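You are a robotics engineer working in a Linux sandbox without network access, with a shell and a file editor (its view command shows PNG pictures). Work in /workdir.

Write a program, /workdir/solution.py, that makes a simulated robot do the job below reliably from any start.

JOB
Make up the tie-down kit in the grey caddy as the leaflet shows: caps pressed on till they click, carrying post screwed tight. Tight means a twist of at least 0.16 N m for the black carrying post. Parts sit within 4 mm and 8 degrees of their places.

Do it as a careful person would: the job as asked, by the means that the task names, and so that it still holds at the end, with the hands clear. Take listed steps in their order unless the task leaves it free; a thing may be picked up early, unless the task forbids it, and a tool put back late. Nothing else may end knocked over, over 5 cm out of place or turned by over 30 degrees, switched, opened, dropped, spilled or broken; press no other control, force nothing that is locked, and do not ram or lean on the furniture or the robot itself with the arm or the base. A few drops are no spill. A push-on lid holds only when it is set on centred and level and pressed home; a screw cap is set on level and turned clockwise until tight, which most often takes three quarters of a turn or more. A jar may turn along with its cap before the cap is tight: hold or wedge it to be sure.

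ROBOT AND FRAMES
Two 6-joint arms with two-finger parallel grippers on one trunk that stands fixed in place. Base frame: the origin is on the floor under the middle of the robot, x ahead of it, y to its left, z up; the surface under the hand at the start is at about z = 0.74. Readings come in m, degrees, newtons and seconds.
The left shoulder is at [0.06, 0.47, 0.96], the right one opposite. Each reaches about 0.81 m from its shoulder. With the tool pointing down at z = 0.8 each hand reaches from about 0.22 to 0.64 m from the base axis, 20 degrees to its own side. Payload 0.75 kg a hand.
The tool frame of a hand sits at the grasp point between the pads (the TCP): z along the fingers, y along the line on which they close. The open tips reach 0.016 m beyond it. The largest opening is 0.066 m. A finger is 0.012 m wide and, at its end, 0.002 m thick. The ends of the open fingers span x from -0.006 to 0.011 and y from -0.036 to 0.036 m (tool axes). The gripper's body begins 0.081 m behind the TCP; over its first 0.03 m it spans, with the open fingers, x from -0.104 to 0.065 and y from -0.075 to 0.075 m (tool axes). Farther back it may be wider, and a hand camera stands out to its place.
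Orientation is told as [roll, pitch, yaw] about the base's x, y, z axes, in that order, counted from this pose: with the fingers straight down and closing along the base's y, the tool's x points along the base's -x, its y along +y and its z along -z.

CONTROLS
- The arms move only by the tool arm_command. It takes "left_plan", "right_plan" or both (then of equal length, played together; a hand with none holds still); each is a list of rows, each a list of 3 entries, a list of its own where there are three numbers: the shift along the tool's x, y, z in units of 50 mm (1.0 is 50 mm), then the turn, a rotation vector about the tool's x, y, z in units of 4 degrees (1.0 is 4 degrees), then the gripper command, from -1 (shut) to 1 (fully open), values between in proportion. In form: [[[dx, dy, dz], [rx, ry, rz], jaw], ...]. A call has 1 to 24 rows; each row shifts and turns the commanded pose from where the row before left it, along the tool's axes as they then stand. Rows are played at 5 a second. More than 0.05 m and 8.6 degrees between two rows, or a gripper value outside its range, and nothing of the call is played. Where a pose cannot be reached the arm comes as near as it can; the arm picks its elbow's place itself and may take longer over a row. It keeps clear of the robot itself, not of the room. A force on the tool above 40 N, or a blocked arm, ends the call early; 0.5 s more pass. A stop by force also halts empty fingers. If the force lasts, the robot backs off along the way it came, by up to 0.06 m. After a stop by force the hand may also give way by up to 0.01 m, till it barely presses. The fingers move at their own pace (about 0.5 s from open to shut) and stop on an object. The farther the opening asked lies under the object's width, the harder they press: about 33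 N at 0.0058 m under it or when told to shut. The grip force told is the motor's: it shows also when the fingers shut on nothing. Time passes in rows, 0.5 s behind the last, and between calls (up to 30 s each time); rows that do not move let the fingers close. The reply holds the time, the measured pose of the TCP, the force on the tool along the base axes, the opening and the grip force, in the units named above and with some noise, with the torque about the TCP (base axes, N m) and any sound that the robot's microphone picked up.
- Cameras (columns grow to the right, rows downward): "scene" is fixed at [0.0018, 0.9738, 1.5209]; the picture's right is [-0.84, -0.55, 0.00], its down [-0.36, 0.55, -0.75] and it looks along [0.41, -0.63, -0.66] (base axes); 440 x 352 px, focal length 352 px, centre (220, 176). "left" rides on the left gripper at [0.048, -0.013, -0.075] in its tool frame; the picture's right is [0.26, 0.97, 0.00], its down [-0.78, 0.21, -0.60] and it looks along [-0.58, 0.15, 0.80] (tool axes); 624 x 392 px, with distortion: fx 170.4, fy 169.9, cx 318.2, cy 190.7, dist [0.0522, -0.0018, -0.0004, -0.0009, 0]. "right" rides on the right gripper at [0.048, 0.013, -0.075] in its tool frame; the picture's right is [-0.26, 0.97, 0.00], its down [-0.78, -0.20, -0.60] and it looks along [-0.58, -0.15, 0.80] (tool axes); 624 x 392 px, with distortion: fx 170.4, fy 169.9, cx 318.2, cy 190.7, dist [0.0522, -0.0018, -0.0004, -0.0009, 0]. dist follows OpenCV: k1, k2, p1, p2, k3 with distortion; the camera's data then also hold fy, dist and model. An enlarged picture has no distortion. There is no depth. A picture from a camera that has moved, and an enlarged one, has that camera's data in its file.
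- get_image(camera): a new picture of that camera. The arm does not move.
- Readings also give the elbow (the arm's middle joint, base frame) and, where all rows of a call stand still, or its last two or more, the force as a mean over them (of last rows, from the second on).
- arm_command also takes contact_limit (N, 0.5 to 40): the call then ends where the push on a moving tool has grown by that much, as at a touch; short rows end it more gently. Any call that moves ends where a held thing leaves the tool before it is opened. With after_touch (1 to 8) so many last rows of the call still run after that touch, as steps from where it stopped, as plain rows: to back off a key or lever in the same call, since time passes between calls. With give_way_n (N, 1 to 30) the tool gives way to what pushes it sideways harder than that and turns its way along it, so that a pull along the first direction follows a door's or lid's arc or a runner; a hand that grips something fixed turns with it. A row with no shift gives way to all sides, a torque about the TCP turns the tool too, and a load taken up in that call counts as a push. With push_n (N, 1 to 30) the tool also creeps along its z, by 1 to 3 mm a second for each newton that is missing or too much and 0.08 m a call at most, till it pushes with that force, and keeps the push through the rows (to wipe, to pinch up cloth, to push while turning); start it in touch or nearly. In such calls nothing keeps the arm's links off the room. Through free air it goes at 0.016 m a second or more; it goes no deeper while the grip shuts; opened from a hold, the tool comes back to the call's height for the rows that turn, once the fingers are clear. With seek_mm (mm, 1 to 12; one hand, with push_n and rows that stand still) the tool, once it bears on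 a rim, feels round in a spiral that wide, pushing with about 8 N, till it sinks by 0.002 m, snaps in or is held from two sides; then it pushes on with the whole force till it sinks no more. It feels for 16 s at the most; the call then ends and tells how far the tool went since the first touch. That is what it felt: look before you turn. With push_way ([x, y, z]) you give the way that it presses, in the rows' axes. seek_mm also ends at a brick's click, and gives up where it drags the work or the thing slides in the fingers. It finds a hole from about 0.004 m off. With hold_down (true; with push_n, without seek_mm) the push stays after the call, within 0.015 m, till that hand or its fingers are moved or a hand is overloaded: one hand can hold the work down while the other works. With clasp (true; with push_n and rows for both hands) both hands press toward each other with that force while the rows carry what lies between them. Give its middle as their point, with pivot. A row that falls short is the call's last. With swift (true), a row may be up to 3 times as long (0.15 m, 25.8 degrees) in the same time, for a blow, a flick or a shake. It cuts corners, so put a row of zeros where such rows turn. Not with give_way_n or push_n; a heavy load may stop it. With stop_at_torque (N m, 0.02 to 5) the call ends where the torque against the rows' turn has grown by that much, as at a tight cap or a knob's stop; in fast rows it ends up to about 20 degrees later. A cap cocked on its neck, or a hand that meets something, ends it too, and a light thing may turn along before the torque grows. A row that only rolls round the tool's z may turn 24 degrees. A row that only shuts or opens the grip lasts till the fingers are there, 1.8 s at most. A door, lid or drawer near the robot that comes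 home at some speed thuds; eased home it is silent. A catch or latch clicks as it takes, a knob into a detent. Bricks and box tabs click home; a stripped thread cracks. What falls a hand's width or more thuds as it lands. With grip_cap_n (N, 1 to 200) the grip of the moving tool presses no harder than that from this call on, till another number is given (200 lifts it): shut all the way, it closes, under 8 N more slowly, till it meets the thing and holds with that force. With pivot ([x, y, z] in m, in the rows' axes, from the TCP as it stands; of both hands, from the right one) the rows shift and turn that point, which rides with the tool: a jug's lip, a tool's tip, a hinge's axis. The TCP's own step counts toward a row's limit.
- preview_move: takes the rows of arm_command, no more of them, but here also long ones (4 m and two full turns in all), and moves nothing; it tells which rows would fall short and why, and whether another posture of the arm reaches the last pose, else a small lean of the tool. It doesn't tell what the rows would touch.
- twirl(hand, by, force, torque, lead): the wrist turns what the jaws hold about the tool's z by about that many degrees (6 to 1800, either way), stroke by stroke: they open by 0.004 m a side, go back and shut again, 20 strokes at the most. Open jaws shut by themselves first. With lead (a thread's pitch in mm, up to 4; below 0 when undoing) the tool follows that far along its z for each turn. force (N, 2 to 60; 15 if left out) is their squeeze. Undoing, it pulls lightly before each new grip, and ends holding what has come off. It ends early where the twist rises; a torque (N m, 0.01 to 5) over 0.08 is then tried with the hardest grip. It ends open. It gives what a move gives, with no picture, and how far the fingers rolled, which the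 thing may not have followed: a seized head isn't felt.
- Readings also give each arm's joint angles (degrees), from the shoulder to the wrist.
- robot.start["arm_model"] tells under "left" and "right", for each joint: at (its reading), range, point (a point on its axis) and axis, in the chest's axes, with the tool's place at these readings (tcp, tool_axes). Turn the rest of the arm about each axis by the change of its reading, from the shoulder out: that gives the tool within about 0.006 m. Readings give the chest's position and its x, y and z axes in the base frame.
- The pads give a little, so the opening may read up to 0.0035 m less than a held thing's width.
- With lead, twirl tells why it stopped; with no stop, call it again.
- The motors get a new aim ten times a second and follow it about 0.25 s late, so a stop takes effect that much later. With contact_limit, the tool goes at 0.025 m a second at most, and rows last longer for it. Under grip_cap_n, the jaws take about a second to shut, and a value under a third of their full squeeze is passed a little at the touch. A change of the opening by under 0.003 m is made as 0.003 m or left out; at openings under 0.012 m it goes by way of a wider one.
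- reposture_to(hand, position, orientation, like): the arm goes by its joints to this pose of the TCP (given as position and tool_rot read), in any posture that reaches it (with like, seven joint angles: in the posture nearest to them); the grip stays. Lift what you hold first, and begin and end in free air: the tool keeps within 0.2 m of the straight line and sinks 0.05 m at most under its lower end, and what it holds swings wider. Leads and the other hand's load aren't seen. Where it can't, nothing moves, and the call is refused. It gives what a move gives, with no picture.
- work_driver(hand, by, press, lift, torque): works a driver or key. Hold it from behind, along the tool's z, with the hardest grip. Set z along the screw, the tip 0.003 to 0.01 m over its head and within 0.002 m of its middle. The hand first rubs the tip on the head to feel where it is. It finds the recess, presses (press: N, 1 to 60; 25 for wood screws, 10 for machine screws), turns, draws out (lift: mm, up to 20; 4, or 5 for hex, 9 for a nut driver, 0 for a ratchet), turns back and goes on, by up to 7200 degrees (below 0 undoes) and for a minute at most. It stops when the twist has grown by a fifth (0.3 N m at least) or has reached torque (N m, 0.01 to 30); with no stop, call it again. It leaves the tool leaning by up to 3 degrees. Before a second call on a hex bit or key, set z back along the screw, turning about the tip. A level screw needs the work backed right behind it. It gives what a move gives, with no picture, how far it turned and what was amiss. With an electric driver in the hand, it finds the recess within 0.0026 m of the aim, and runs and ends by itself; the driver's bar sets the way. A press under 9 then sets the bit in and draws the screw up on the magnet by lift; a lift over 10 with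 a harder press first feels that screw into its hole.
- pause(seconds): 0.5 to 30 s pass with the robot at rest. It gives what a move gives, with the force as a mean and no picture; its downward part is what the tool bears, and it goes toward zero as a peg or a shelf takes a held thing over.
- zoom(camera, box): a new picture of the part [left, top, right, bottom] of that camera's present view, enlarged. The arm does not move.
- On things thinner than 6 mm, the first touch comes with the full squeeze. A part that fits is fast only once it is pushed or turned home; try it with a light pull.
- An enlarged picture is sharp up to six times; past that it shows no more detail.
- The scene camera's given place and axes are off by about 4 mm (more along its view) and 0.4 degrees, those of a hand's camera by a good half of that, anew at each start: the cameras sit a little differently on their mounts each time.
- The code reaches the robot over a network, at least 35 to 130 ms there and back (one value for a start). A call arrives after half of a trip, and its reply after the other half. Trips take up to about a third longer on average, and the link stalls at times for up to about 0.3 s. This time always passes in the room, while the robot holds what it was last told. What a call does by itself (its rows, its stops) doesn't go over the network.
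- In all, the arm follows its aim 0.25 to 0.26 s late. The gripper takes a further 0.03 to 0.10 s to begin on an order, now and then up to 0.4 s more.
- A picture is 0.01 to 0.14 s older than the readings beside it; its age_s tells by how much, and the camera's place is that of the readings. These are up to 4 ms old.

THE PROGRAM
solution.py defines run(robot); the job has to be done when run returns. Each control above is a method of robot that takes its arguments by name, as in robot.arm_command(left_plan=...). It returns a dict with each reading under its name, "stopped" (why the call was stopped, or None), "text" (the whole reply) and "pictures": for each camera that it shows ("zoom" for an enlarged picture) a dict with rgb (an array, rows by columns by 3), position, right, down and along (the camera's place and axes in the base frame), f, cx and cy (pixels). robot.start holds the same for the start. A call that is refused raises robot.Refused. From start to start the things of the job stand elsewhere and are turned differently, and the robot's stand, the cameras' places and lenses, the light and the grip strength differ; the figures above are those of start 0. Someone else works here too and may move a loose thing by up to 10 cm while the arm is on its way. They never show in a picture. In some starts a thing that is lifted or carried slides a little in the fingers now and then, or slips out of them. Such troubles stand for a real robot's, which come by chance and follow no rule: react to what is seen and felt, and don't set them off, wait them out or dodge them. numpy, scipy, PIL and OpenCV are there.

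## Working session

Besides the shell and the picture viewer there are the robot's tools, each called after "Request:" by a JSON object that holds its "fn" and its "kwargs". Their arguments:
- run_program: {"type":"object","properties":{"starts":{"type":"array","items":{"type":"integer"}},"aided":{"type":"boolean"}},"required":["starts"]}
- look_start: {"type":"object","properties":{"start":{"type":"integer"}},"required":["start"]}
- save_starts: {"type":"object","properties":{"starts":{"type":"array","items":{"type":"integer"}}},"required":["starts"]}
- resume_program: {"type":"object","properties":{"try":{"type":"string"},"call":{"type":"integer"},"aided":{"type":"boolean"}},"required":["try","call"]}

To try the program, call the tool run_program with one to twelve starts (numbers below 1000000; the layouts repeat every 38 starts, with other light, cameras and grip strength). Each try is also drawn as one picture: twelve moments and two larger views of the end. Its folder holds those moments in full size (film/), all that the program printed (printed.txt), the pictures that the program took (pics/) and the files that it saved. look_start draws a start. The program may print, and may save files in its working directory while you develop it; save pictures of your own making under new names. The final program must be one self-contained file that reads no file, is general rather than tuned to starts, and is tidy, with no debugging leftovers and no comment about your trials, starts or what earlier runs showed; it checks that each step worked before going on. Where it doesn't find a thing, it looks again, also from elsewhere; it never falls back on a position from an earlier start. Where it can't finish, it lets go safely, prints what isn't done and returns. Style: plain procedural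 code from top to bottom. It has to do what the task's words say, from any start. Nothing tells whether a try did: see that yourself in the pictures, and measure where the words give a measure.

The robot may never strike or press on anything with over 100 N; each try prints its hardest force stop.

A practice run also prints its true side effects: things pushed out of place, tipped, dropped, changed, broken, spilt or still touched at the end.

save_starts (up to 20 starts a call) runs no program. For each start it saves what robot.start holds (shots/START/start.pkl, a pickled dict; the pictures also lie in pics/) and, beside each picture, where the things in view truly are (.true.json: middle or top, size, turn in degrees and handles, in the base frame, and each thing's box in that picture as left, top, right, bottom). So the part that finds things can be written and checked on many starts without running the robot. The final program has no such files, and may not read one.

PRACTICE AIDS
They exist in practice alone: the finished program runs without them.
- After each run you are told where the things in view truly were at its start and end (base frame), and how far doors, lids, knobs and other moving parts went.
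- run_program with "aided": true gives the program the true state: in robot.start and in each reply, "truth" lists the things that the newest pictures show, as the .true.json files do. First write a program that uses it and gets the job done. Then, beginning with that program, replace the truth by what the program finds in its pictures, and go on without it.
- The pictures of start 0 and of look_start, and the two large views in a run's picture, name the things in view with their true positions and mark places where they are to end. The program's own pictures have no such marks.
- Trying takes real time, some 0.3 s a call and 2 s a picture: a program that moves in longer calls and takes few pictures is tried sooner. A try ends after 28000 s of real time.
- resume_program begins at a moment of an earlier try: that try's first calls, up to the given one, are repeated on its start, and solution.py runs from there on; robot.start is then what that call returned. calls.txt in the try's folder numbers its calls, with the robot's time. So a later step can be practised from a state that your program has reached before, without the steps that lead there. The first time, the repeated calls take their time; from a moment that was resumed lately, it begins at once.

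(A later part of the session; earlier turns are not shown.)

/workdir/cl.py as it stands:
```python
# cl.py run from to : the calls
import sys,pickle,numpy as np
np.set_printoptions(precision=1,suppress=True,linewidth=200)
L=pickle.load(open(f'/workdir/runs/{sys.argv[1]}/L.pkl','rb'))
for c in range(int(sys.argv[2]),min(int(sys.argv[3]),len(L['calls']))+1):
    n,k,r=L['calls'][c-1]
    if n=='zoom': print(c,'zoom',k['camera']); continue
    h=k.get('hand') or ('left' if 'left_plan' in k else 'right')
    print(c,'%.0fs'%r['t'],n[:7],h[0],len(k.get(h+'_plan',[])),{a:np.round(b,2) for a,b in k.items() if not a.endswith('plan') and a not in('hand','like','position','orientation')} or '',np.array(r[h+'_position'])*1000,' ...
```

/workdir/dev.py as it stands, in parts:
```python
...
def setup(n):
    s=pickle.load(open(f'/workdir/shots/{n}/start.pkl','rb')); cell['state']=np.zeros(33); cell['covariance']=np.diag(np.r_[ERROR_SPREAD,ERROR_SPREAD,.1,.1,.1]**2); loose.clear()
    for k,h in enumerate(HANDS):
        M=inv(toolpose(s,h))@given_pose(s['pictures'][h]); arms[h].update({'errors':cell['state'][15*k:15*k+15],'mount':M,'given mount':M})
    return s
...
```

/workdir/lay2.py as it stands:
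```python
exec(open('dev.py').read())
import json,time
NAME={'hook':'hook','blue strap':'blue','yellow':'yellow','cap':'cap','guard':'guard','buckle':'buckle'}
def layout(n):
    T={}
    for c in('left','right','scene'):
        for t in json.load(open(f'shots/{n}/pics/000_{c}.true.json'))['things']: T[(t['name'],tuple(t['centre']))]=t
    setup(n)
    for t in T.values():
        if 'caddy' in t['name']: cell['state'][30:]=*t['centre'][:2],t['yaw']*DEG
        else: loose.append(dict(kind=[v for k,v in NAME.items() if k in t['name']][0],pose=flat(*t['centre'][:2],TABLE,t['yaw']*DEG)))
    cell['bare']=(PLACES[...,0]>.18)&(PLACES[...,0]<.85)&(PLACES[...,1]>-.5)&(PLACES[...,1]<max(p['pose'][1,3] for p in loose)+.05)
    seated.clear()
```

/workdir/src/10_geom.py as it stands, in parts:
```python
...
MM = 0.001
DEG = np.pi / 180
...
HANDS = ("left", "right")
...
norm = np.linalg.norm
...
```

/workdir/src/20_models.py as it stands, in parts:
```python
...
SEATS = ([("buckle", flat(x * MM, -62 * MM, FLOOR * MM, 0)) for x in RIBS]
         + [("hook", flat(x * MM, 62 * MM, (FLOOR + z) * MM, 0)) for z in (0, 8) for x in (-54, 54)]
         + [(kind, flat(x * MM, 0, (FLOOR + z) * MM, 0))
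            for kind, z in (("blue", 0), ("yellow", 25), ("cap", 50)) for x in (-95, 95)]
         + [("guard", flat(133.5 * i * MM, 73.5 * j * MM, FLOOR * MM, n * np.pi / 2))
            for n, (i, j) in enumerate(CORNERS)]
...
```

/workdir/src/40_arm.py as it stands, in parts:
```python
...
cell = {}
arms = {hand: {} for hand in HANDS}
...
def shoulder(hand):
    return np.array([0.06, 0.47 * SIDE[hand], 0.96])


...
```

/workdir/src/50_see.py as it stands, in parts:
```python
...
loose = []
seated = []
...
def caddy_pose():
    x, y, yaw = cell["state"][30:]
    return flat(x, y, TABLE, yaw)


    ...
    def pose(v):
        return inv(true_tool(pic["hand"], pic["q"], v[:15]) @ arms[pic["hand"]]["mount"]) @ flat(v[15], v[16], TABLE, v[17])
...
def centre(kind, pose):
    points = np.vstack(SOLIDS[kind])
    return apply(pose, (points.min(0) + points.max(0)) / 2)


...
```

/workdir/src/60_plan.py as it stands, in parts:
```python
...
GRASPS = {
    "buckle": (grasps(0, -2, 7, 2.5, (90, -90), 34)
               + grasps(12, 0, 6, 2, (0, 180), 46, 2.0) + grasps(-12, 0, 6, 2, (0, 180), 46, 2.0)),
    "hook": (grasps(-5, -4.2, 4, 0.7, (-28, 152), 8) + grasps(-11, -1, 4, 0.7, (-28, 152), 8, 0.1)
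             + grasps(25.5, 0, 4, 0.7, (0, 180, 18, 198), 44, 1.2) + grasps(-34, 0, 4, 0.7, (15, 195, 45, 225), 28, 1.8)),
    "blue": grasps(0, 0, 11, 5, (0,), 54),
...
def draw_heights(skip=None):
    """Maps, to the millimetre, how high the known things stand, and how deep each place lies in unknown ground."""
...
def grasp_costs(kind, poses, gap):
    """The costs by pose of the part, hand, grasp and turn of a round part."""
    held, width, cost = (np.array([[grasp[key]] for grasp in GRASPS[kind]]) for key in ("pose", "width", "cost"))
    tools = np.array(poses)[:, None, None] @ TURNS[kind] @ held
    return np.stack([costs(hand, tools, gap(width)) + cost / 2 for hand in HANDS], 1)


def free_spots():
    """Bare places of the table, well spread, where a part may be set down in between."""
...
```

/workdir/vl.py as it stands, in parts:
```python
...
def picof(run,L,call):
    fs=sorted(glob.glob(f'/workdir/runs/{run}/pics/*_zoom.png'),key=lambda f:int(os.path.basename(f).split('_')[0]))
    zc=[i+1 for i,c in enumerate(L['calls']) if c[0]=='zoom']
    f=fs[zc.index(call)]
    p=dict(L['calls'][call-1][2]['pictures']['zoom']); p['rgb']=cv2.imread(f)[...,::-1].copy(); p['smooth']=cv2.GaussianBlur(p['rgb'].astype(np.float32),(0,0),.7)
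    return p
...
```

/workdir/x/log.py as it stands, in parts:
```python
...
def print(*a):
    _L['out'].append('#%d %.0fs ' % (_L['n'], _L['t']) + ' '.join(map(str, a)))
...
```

```bash
cd /workdir && cat > lg.sh <<'E'
#!/bin/bash
# lg.sh run [pattern-to-drop] : compact log
sed -e 's/ mm aside,/a/; s/ mm above,/z/; s/ degrees.*/d/; s/; the commanded pose.*//; s/(the readings.*//; s/arm_command //; s/ stop None//' runs/$1/out.txt | grep -vE "   (left|right) \[|survey ${2:+|$2}" | cut -c1-${W:-150}
E
chmod +x lg.sh; ./lg.sh 013_start0 | uniq -f2; echo; ./lg.sh 013_start7 plan | uniq -f2; echo; ./lg.sh 013_start21 | uniq -f2 | head -70
```

```text
#69 75s   plan cap [391.8 472.8 747.2] cost 0.0 left w30 tilt 1
#73 98s   plan cap [391.9 472.5 747.2] cost 0.0 left w30 tilt 1
#88 114s cap: 1.0a 1.8z 0.1d
#92 119s    let go: found 1.00 1.2a 1.1z 0.1d
#98 128s    ! {'heard': 'snap'} 
#102 131s    let go: found 1.00 1.0a 0.0z 0.5d
#137 171s no cap is in sight
#146 202s   plan cap [239.1 362.2 747.2] cost 0.7 left w30 tilt 20
#149 211s   plan cap [239.4 360.8 747.2] cost 0.7 left w30 tilt 10
#166 232s cap: 1.0a 2.1z 0.2d
#170 236s    let go: found 0.97 1.3a 0.6z 0.7d
#176 244s    ! {'heard': 'snap'} 
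#180 248s    let go: found 1.00 0.9a -0.0z 0.3d
#180 248s   plan guard [394.  640.5 762.5] cost 0.5 left w4 tilt 10
#183 253s   plan guard [392.4 638.6 762.5] cost 0.5 left w4 tilt 10
#200 280s guard: 1.9a 0.8z 2.3d
#204 285s    let go: found 0.77 2.8a -2.4z 5.4d
#204 285s   plan guard [306.2 679.5 762.5] cost 0.2 left w4 tilt 1
#207 291s   plan guard [306.4 679.2 762.5] cost 0.2 left w4 tilt 1
#222 312s guard: 1.4a 0.9z 2.8d
#226 316s    let go: found 0.85 4.9a -1.8z 4.9d
#226 316s   plan post [365.3   1.2 758. ] cost 9.1 right w37 tilt 20 stop [352.   0.]
#230 326s   plan post [369.1   4.2 758. ] cost 100.0 left w37 tilt 90
#230 326s no way to take the post to its place
#239 340s   plan post [365.6   0.9 758. ] cost 9.1 right w37 tilt 20 stop [352.   0.]
#243 354s   plan post [368.9   4.2 758. ] cost 100.0 left w37 tilt 90
#243 354s no way to take the post to its place
#252 368s   plan post [364.9   2.1 758. ] cost 100.0 left w37 tilt 90
#252 368s no way to take the post to its place
#261 386s   plan post [366.6  -1.7 758. ] cost 9.1 right w37 tilt 20 stop [352. -52.]
#265 401s   plan post [368.8   3.7 758. ] cost 100.0 left w37 tilt 90
#265 401s no way to take the post to its place
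#274 414s   plan post [364.3   2.1 758. ] cost 100.0 left w37 tilt 90
#274 414s no way to take the post to its place
#283 432s   plan post [365.8   0.6 758. ] cost 9.2 right w37 tilt 20 stop [352. -52.]
#287 447s   plan post [369.1   4.3 758. ] cost 100.0 left w37 tilt 90
#287 447s no way to take the post to its place

#89 116s cap: 1.1a 2.4z 0.1d
#93 121s    let go: found 1.00 0.8a 1.6z 0.1d
#101 133s    ! {'heard': 'snap'} 
#105 136s    let go: found 1.00 0.8a 0.7z 0.5d
#123 157s cap: 1.2a 1.9z 0.5d
#127 162s    let go: found 1.00 1.1a 1.7z 0.3d
#133 170s    ! {'heard': 'snap'} 
#137 174s    let go: found 1.00 0.7a 0.8z 0.2d
#150 199s    held moved [ 0.7 -1.  -4.7  3.1 -0.5  0.4] [0.9]
#153 201s    held moved [ 0.2  1.6  3.7 -2.3  3.7 -0.1] [0.7, 0.7, 0.67, 0.48, 0.11, 0.35, 0.26, 0.51]
#157 205s guard: 1.3a 2.6z 0.9d
#161 210s    let go: found 0.78 1.6a -2.1z 1.8d
#180 238s guard: 2.3a 0.5z 2.0d
#184 243s    let go: found 0.83 4.1a -0.9z 5.0d
#184 243s no way to take the post to its place

#69 75s   plan cap [410.1 404.8 747.2] cost 0.0 left w30 tilt 1
#73 98s   plan cap [409.  403.4 747.2] cost 0.0 left w30 tilt 1
#91 118s cap: 0.8a 2.4z 0.5d
#95 122s    let go: found 1.00 1.0a 1.9z 0.1d
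#100 129s    ! {'heard': 'snap'} 
#104 133s    let go: found 1.00 0.8a 1.0z 0.2d
#104 133s   plan cap [576.8 657.  747.2] cost 2.1 left w30 tilt 28
#107 138s the cap isn't where it was
#116 149s   plan cap [505.4 675.4 747.2] cost 3.3 left w30 tilt 28
#120 160s   plan cap [505.5 674.1 747.2] cost 3.2 left w30 tilt 28
#135 184s    ! {'stopped in row 4 (left hand)': "the force on the tool changed by as much as was asked
#139 187s cap: 0.6a 3.9z 0.6d
#143 191s    let go: found 1.00 0.6a 2.5z 0.9d
#147 197s    ! {'stopped in row 3 (left hand)': "the force on the tool changed by as much as was asked
#153 207s the cap didn't click
#197 260s no cap is in sight
#338 502s   plan guard [374.4 518.9 762.5] cost 9.2 left w4 tilt 10 stop [388. -16.]
#341 514s   plan guard [371.  513.9 762.5] cost 9.2 left w4 tilt 10 stop [388. -16.]
#354 535s   plan guard [388.  -16.  762.5] cost 6.1 right w4 tilt 49
#358 546s   plan guard [388.9 -16.4 762.5] cost 6.1 right w4 tilt 49
#368 566s    held moved [-0.6  0.4  2.7  0.4  3.7  0.5] [0.7]
#375 574s    ! {'stopped in row 4 (right hand)': "the force on the tool changed by as much as was asked
#379 577s guard: 4.0a 6.0z 1.4d
#390 588s guard: 2.6a 5.3z 1.0d
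#400 598s guard: 4.7a 6.4z 0.9d
#401 599s the guard didn't go onto its seat
#423 632s guard: 2.9a 3.8z 0.9d
#427 636s    let go: found 0.73 1.4a -1.5z 0.6d
#427 636s   plan guard [338.2 336.8 762.5] cost 0.3 left w4 tilt 10
#432 651s the guard isn't where it was
#441 663s   plan guard [547.3 513.9 762.5] cost 0.2 left w4 tilt 1
#445 674s the guard isn't where it was
#454 686s   plan guard [344.2 300.7 762.5] cost 0.1 left w4 tilt 1
#457 693s the guard isn't where it was
#466 705s   plan guard [547.4 513.2 762.5] cost 0.2 left w4 tilt 1
#470 715s the guard isn't where it was
#479 727s   plan guard [454.7 622.7 762.5] cost 0.1 left w4 tilt 1
#482 732s the guard isn't where it was
#491 744s   plan guard [543.7 516.5 762.5] cost 0.2 left w4 tilt 1
#495 753s the guard isn't where it was
#504 764s   plan post [525.6 521.  791. ] cost 1.6 left w37 tilt 20
#507 770s the post isn't where it was
#516 780s   plan post [328.2 -92.7 758. ] cost 101.3 left w37 tilt 70
#516 780s no way to take the post to its place
#525 794s   plan post [328.2 -92.7 758. ] cost 101.3 left w37 tilt 70
#525 794s no way to take the post to its place
#534 808s   plan post [328.2 -92.7 758. ] cost 101.3 left w37 tilt 70
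#534 808s no way to take the post to its place
#543 821s   plan post [328.2 -92.7 758. ] cost 101.3 left w37 tilt 70
#543 821s no way to take the post to its place
#552 834s   plan post [328.2 -92.7 758. ] cost 101.3 left w37 tilt 70
#552 834s no way to take the post to its place
```

```bash
cd /workdir && cat > off.py <<'E'
exec(open('/workdir/vl.py').read().split("if __name__")[0])
import copy,functools,time
loadL=functools.lru_cache(3)(loadL)
NAME={'hook':'hook','blue strap':'blue','yellow':'yellow','cap':'cap','guard':'guard','buckle':'buckle','post':'post','caddy':'caddy'}
def restore(run,call,image=True):
    L=loadL(run); call=min(L['pics'],key=lambda c:abs(c-call)); P=copy.deepcopy(L['pics'][call]); h=P['hand']
    if 'given mount' not in arms['left']: setup(0)
    cell.update(state=P['state'],covariance=P['cov'].astype(float),bare=L['bare'].copy(),table=L['table'],heard='')
    for k,hh in enumerate(HANDS):
        last=[p for p in L['pics'].values() if p['hand']==hh][-1]
        arms[hh].update(errors=cell['state'][15*k:15*k+15],mat=last['mat'],mount=last['mount'],load=None)
    arms[h].update(q=P['q'],gap=P['gap'],load=P['load']); loose[:]=P['loose']; seated[:]=P['seated']
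    if not image: return P
    p=picof(run,L,call); p.update(hand=h,q=P['q'],gap=P['gap'],load=P['load'],P=P,call=call)
    return p
def truths(p):
    return [([v for k,v in NAME.items() if k in t['name']][0],np.array(t['centre']),t['yaw'],t['tilt']) for t in (p.get('truth') or []) if any(k in t['name'] for k in NAME)]
def calls_by(run,name): return [c for c,P in loadL(run)['pics'].items() if name in P['by']]
E
cat > /tmp/p1.py <<'E'
exec(open('/workdir/off.py').read())
for run,c in (('013_start0',239),('013_start0',252),('013_start7',230),('013_start21',525)):
    restore(run,c,False)
    for part in [p for p in loose if p['kind']=='post']:
        draw_heights(skip=part)
        tk=grasp_costs('post',[part['pose']],wide_gap)[0].min(-1)
        print(run,c,centre('post',part['pose'])/MM,'axis',part['pose'][:3,2],'caddy',cell['state'][30:]/[MM,MM,DEG])
        print('  take',tk); 
    print('  finish',grasp_costs('post',[caddy_pose()@SEATS[-1][1]],easy_gap)[0].min(-1))
    print('  spots',(np.array(free_spots())/MM).astype(int).tolist())
print([round(np.arctan2(g['pose'][0,2],-g['pose'][2,2])/DEG) for g in GRASPS['post']])
E
python3 /tmp/p1.py | sed 's/100\.[0-9 ]*/X /g'; python3 vl.py 013_start21 107 139 143 432 445 457 470 482 507
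```

```text
013_start0 239 [369.12   4.2  758.  ] axis [ 0.94 -0.34  0.  ] caddy [450.71 258.32 -91.27]
  take [[X . X . X . X . X . X . X . X . X . X ]
 [X . X . X . X . X . X . X . X . X . X ]]
  finish [[  4.6    3.5    2.81   2.19   1.64   1.12   0.71   0.33   0.08   0.     0.08   0.33   0.65   1.02   1.46   1.99   2.59   3.27   4.04]
 [X .   X .   X .   X .   X .   X .   X .   X .   X .   X ]]
  spots [[352, 0], [272, 47], [600, 0], [280, -231], [264, 111], [268, 191], [396, 24], [352, -52], [596, 51], [580, 788], [348, -148], [328, 655], [552, -308], [608, 203], [608, 484]]
013_start0 252 [368.93   4.18 758.  ] axis [ 0.94 -0.34  0.  ] caddy [450.71 258.32 -91.27]
  take [[X . X . X . X . X . X . X . X . X . X ]
 [X . X . X . X . X . X . X . X . X . X ]]
  finish [[  4.6    3.5    2.81   2.19   1.64   1.12   0.71   0.33   0.08   0.     0.08   0.33   0.65   1.02   1.46   1.99   2.59   3.27   4.04]
 [X .   X .   X .   X .   X .   X .   X .   X .   X .   X ]]
  spots [[352, 0], [272, 47], [600, 0], [280, -231], [264, 111], [268, 191], [396, 24], [352, -52], [596, 51], [580, 788], [352, -148], [328, 655], [548, -304], [608, 203], [608, 484]]
013_start7 230 [291.3 121.6 758. ] axis [-1.  0.  0.] caddy [496.29 291.84  89.52]
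  take [[X . X . X . X . X . X . X . X . X . X ]
 [X . X . X . X . X . X . X . X . X . X ]]
  finish [[  4.89   3.5    2.81   2.19   1.63   1.12   0.71   0.33   0.08   0.     0.08   0.33   0.67   1.04   1.48   2.     2.6    3.28   4.07]
 [X .   X .   X .   X .   X .   X .   X .   X .   X .   X ]]
  spots [[304, 124], [280, 203], [296, 304], [308, 431], [368, 55], [268, -204], [412, 552], [612, -235], [612, -103], [480, 760], [480, -240], [352, -12]]
013_start21 525 [328.15 -92.65 758.  ] axis [-0.94  0.34  0.  ] caddy [542.52  98.17 -80.11]
  take [[X . X . X . X . X . X . X . X . X . X ]
 [X . X . X . X . X . X . X . X . X . X ]]
  finish [[  5.09   3.68   2.82   2.1    1.52   1.02   0.64   0.33   0.75 X .75   0.56   0.83   1.15   1.57   2.06   2.77   3.59   4.97]
 [X .09   3.15   2.79 X .   X .   X .   X .   X .   X .17   3.39   4.13 X ]]
  spots [[360, 39], [324, 87], [320, 159], [392, -107], [384, -16], [344, 451], [324, -156], [616, 615], [344, 631], [432, -324], [296, 248], [388, -448], [416, 300], [616, -420]]
[70, 63, 56, 49, 42, 35, 28, 20, 10, 0, -10, -20, -28, -35, -42, -49, -56, -63, -70]
```

View /workdir/v/a.png

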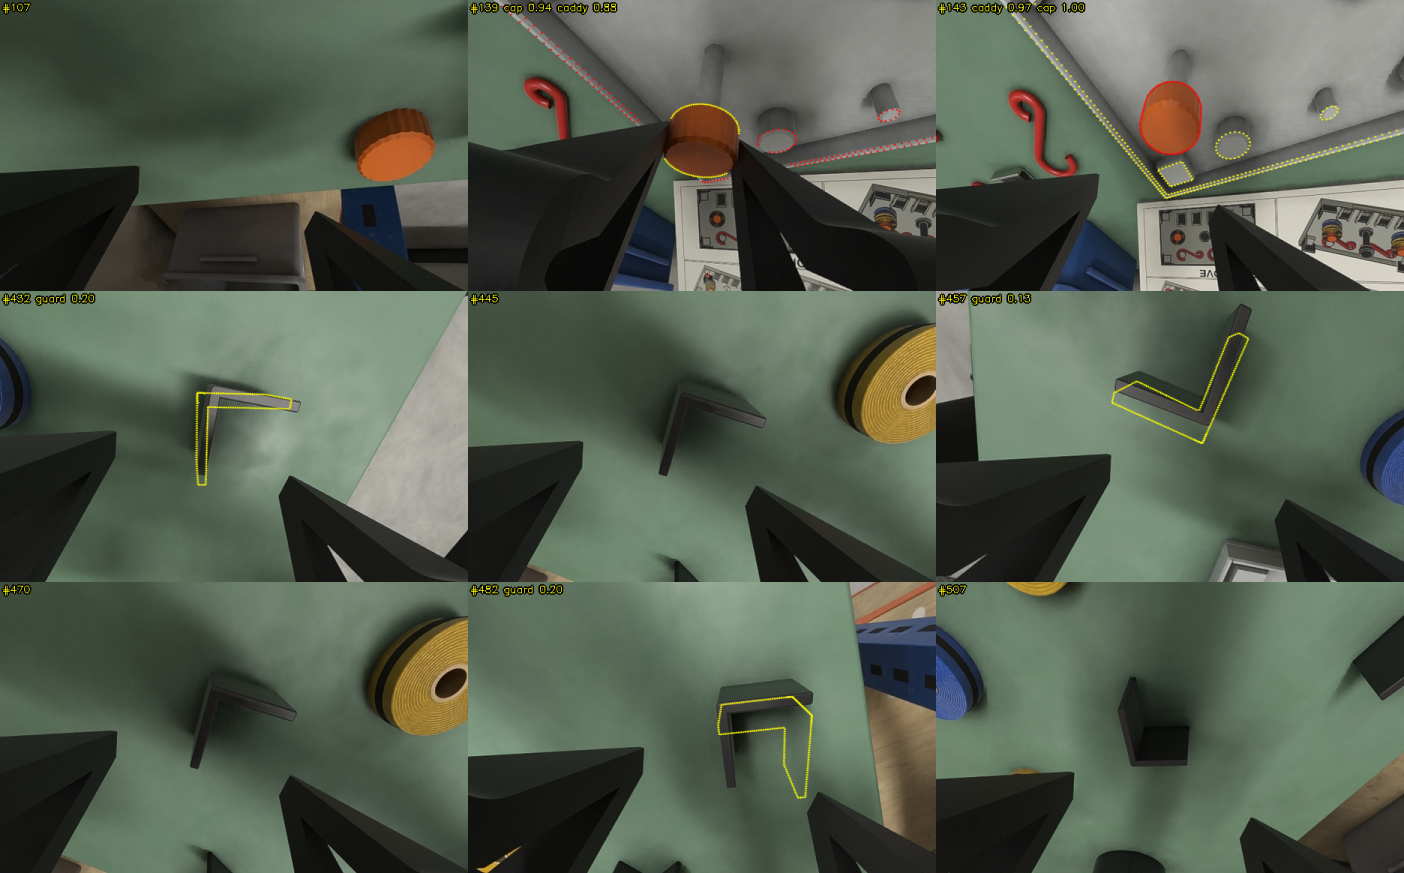

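```bash
cd /workdir && python3 cl.py 013_start21 146 153 | cut -c1-190; cat > /tmp/r1.py <<'E'
exec(open('/workdir/lay2.py').read())
out=[]
for n in range(38):
    layout(n); C=caddy_pose()
    d=lambda p:min(norm(p[:2]-shoulder(h)[:2]) for h in HANDS)/MM
    D=[d((C@s)[:3,3]) for k,s in SEATS]
    out.append('%d:(%d,%d,%d) post %d cap %d max %d part %d'%(n,*cell['state'][30:]/[MM,MM,DEG],D[-1],max(D[12:14]),max(D),max(d(p['pose'][:3,3]) for p in loose)))
for i in range(0,38,2): print('%-58s %s'%(out[i],out[i+1]))
E
python3 /tmp/r1.py
```

```text
146 195s arm_com l 5  [563.6  -5.  847. ] F [8.6, -8.1, -1.0] Tz -0.01 gap 0.0 20.5 
147 197s arm_com l 3 {'contact_limit': np.int64(12)} [563.9  -5.6 840.2] F [8.0, -8.5, 3.4] Tz 0.0 gap 0.0 20.0 stopped in row 3 (left hand): the force on the tool changed by as much
148 198s repostu l 0  [563.3  -5.3 840. ] F [2.2, -1.4, 6.3] Tz 0.02 gap 0.0 20.5 
149 201s arm_com l 10 {'push_n': np.int64(20), 'push_way': array([0.5, 0. , 0.9])} [568.6 -10.4 838.1] F [-4.6, 4.4, 18.8] Tz 0.0 gap 0.0 20.2 
150 201s repostu l 0  [569.1 -10.2 838.5] F [-5.5, 3.4, 6.2] Tz 0.0 gap 0.0 19.8 
151 204s arm_com l 10 {'push_n': np.int64(30), 'push_way': array([0.5, 0. , 0.9])} [578.6 -19.2 826.3] F [6.5, -6.0, 25.5] Tz 0.02 gap 0.0 20.1 
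152 205s repostu l 0  [579.7 -19.5 826.6] F [5.2, -5.8, 9.9] Tz 0.01 gap 0.0 20.2 
153 207s arm_com l 7  [564.1  -5.4 869.2] F [-5.7, 4.8, 0.5] Tz 0.03 gap 0.0 20.9 
0:(454,263,-91) post 445 cap 495 max 577 part 622          1:(460,200,-90) post 482 cap 541 max 622 part 723
2:(547,212,-90) post 551 cap 601 max 683 part 678          3:(341,273,-171) post 343 cap 416 max 491 part 615
4:(409,150,-90) post 474 cap 542 max 620 part 667          5:(525,203,-91) post 535 cap 587 max 669 part 706
6:(349,86,96) post 480 cap 551 max 579 part 659            7:(496,285,89) post 473 cap 516 max 599 part 679
8:(457,173,177) post 495 cap 576 max 647 part 703          9:(460,100,-90) post 544 cap 613 max 643 part 555
10:(510,200,-90) post 524 cap 579 max 660 part 689         11:(428,258,-90) post 424 cap 479 max 560 part 660
12:(510,200,-90) post 524 cap 579 max 660 part 707         13:(469,199,-94) post 491 cap 544 max 626 part 659
14:(460,304,180) post 433 cap 522 max 584 part 634         15:(431,341,-94) post 392 cap 427 max 510 part 690
16:(409,250,-90) post 413 cap 470 max 551 part 663         17:(510,150,-90) post 552 cap 612 max 692 part 697
18:(488,252,-75) post 480 cap 548 max 626 part 664         19:(486,186,-91) post 511 cap 568 max 650 part 665
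20:(440,269,-83) post 429 cap 490 max 570 part 578         21:(546,93,-80) post 615 cap 687 max 731 part 621
22:(460,300,-90) post 434 cap 479 max 562 part 681         23:(460,250,-90) post 456 cap 509 max 590 part 677
24:(485,141,86) post 536 cap 594 max 675 part 606          25:(503,40,-91) post 617 cap 605 max 678 part 607
26:(377,186,92) post 425 cap 496 max 572 part 664          27:(411,98,-89) post 512 cap 585 max 610 part 548
28:(453,257,-91) post 447 cap 497 max 579 part 682         29:(525,274,-89) post 504 cap 549 max 632 part 740
30:(471,234,-93) post 474 cap 523 max 606 part 707         31:(409,150,-90) post 474 cap 542 max 620 part 648
32:(429,245,-90) post 432 cap 488 max 569 part 670         33:(540,299,-92) post 509 cap 545 max 628 part 676
34:(481,224,-92) post 487 cap 539 max 621 part 648         35:(534,315,-88) post 498 cap 538 max 621 part 720
36:(459,104,180) post 541 cap 614 max 690 part 609         37:(528,320,-91) post 491 cap 526 max 609 part 702
```

```bash
cd /workdir && ls && wc -l src/* && cat src/10_geom* src/20_models*
```

```text
G.json
an_err.py
an_err2.py
ba.pkl
ba2.py
ba_caddy.py
ba_parts.py
build.py
cl.py
dev.py
dump.py
e7
e8
e9
err.pkl
exlib.py
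kin.py
lagfit.py
lay.py
lay2.py
lg.sh
mont.py
off.py
pics
plot.py
runs
shots
solution.py
src
start0
tile.py
v
vis0.py
vl.py
x
   85 src/10_geom.py
  103 src/20_models.py
  156 src/30_vision.py
  166 src/40_arm.py
  336 src/50_see.py
  152 src/60_plan.py
  145 src/70_do.py
  114 src/75_take.py
  108 src/80_put.py
   85 src/90_run.py
 1450 total
"""Make up the tie-down kit in the grey caddy, in the order of the leaflet.

Lengths are metres and angles radians; a pose is a 4 x 4 matrix. The hand
cameras are matched against edge models of the caddy and of the parts. That
corrects the arms' readings, and it shows where a held part is over its seat.
"""
import cv2
import numpy as np
from scipy.spatial.transform import Rotation

MM = 0.001
DEG = np.pi / 180
TABLE = 0.74
HANDS = ("left", "right")
SIDE = {"left": 1, "right": -1}
inv = np.linalg.inv
norm = np.linalg.norm


# ---------------------------------------------------------------- poses

def shift(x, y, z):
    T = np.eye(4)
    T[:3, 3] = x, y, z
    return T


def spin(axis, angle):
    """A turn about the x (0), y (1) or z (2) axis; an array of angles gives an array of poses."""
    T = np.tile(np.eye(4), np.shape(angle) + (1, 1))
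    i, j = (axis + 1) % 3, (axis + 2) % 3
    T[..., i, i] = T[..., j, j] = np.cos(angle)
    T[..., j, i] = np.sin(angle)
    T[..., i, j] = -np.sin(angle)
    return T


def flat(x, y, z, yaw):
    return shift(x, y, z) @ spin(2, yaw)


def raised(T, height):
    return shift(0, 0, height) @ T


def nudge(d):
    """The pose of a shift and a rotation vector."""
    T = shift(*d[:3])
    T[:3, :3] = cv2.Rodrigues(np.array(d[3:], float))[0]
    return T


def offset(A, B):
    """The shift and the rotation vector that lead from pose A to pose B, in A's axes."""
    D = inv(A) @ B
    return np.r_[D[:3, 3], Rotation.from_matrix(D[:3, :3]).as_rotvec()]


def adjoint(T):
    """Carries a small motion given in the frame T over into the frame that T is given in."""
    A = np.zeros((6, 6))
    A[:3, :3] = A[3:, 3:] = T[:3, :3]
    A[:3, 3:] = np.cross(T[:3, 3], T[:3, :3].T).T
    return A


def apply(T, points):
    return points @ T[:3, :3].T + T[:3, 3]


def apart(A, B):
    return norm(A[:2, 3] - B[:2, 3])


def wrap(angle):
    return (angle + np.pi) % (2 * np.pi) - np.pi


def spread(mm, degrees):
    """Six standard deviations, of a shift and of a turn."""
    return np.r_[np.ones(3) * mm * MM, np.ones(3) * degrees * DEG]


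DOWN = spin(1, np.pi)

# ---------------------------------------------------------------- shapes (drawn in mm)

def ring(x, y, z, r, n=32, phase=0.0):
    a = np.arange(n) * 2 * np.pi / n + phase
    return np.stack([x + r * np.cos(a), y + r * np.sin(a), np.full(n, z)], 1) * MM


def rect(x, y, z, half_x, half_y):
    return np.array([[x + i * half_x, y + j * half_y, z] for i, j in ((-1, -1), (1, -1), (1, 1), (-1, 1))]) * MM


def prism(top, foot=0.0):
    return np.vstack([top, top * [1, 1, 0] + [0, 0, foot * MM]])


def lathe(profile, n=40, phase=0.0):
    return np.vstack([ring(0, 0, z, r, n, phase) for z, r in profile])


def marks(step, on_top, round_side=()):
    """Points along closed loops, their directions and the way they face; the model's own tone lies to their left."""
    found = []
    for n, loop in enumerate([*on_top, *round_side]):
        for a, b in zip(loop, np.roll(loop, -1, 0)):
            count = max(1, round(norm(b - a) / (step * MM)))
            facing = [0, 0, 1] if n < len(on_top) else (a + b) * [1, 1, 0] / norm((a + b)[:2])
            found += [(a + (b - a) * (i + 0.5) / count, (b - a) / norm(b - a), facing) for i in range(count)]
    return tuple(np.array(found).transpose(1, 0, 2))


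def hook_solids():
    """A wire that runs round the small eye, along the bar and round the big loop."""
    eye = np.linspace(343 * DEG, np.pi / 2 - BAR_ANGLE, 14)
    loop = np.linspace(-np.pi / 2 - BAR_ANGLE, 117 * DEG, 16)
    around = np.arange(12) * np.pi / 6
    cuts = []
    for x, r, angles, sign in ((-34, 10, eye, 1), (25.5, 18, loop, -1)):
        for a in angles:
            reach = r + sign * 3.9 * np.cos(around)
            cuts.append(np.stack([x + reach * np.cos(a), reach * np.sin(a), 4 + 3.9 * np.sin(around)], 1) * MM)
    return [np.vstack(pair) for pair in zip(cuts, cuts[1:])]


def finger_solids(gap):
    """Both fingers in the tool frame: first the two tips, then their roots."""
    cuts = [(15.5, -1, 9, 0, 1.2), (-27, -15.8, 17.8, 4, 19.4), (-42, -22, 27, 5, 27), (-68, -17, 24, 5, 27)]
    return [np.array([(x, side * (gap / MM / 2 + y), z) for z, x0, x1, y0, y1 in piece
                      for x in (x0, x1) for y in (y0, y1)]) * MM
            for piece in (cuts[:2], cuts[1:]) for side in (-1, 1)]


BAR_ANGLE = np.arcsin(28 / 59.5)
FLOOR = 8
CORNERS = ((1, 1), (-1, 1), (-1, -1), (1, -1))
RIBS = (-78, -26, 26, 78)
POST_LENGTH = 102
RIM = 25.4
CADDY_TOPS = ([rect(136 * i, 76 * j, 22.5, 12.6, 12.6) for i, j in CORNERS]
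              + [rect(x, -47, 22, 10.6, 1.2) for x in RIBS]
              + [ring(x, 0, 69.2, 3.7, 12) for x in (-95, 95)]
              + [ring(x - 33.9, 62, 28, 4.6, 12) for x in (-54, 54)]
              + [ring(x + 25.5, 62, 27.4, 12.4, 24) for x in (-54, 54)]
              + [ring(0, 0, 12, 17.8), ring(0, 0, 24.4, 3, 8)])
SPINDLES = [ring(x, 0, 59, 5.7, 12) for x in (-95, 95)]
CADDY_WALLS = [rect(158 * i, 0, RIM, 2, 100) for i in (-1, 1)] + [rect(0, 98 * j, RIM, 160, 2) for j in (-1, 1)]
COIL = [lathe([(0, 26.6), (0.5, 27), (24.3, 27), (24.8, 26.6)])]
SOLIDS = {
    "caddy": [prism(top) for top in CADDY_TOPS + SPINDLES + CADDY_WALLS + [rect(0, 0, FLOOR, 160, 100)]],
    "buckle": [prism(rect(0, 0, 14, 17, 23))],
    "hook": hook_solids(),
    "blue": COIL,
    "yellow": COIL,
    "cap": [lathe([(0, 15), (14.5, 15)])],
    "guard": [prism(rect(0, 19, 45, 21, 2)), prism(rect(19, 0, 45, 2, 21))],
    "post": [lathe([(0, 17.6), (5.2, 17.6)]), lathe([(5, 8.2), (75, 8)], 20), lathe([(75, 8), (81.5, 12.3)], 20),
             lathe([(81, 15), (83, 19.8), (98, 19.8), (POST_LENGTH, 15.8)], 8, np.pi / 8)],
}
COIL_MARKS = marks(1.5, [ring(0, 0, 25, 26.8, 64), ring(0, 0, 25, 9.1)[::-1]],
                   [ring(0, 0, 17.2, 27.2, 64)[::-1], ring(0, 0, 9.8, 27.2, 64)])
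MARKS = {
    "caddy": marks(3.5, CADDY_TOPS + [rect(0, 0, RIM, 160.2, 100.2), rect(0, 0, RIM, 155.9, 95.9)[::-1]]),
    "buckle": marks(1.5, [rect(x, 0, 13.7, 1.7, 22.8) for x in (-15.1, 15.1)] + [rect(0, 20.4, 6.5, 12, 2.1)]),
    "blue": COIL_MARKS,
    "yellow": COIL_MARKS,
}

# How each kind may lie on the table (the first is the way it goes in), and the turns that leave it the same.
LYING_POST = shift(-POST_LENGTH / 2 * MM, 0, 18 * MM) @ spin(1, np.pi / 2)
RESTS = {kind: [np.eye(4)] for kind in SOLIDS}
RESTS["post"].append(LYING_POST)
ROUND = ("blue", "yellow", "cap")
PLAIN = ("buckle", "guard", "post")
KINDS = ("buckle", "hook", "blue", "yellow", "cap", "guard", "post")

# The leaflet's steps: each part and its place in the caddy's frame.
SEATS = ([("buckle", flat(x * MM, -62 * MM, FLOOR * MM, 0)) for x in RIBS]
         + [("hook", flat(x * MM, 62 * MM, (FLOOR + z) * MM, 0)) for z in (0, 8) for x in (-54, 54)]
         + [(kind, flat(x * MM, 0, (FLOOR + z) * MM, 0))
            for kind, z in (("blue", 0), ("yellow", 25), ("cap", 50)) for x in (-95, 95)]
         + [("guard", flat(133.5 * i * MM, 73.5 * j * MM, FLOOR * MM, n * np.pi / 2))
            for n, (i, j) in enumerate(CORNERS)]
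         + [("post", flat(0, 0, 12 * MM, 0))])
```

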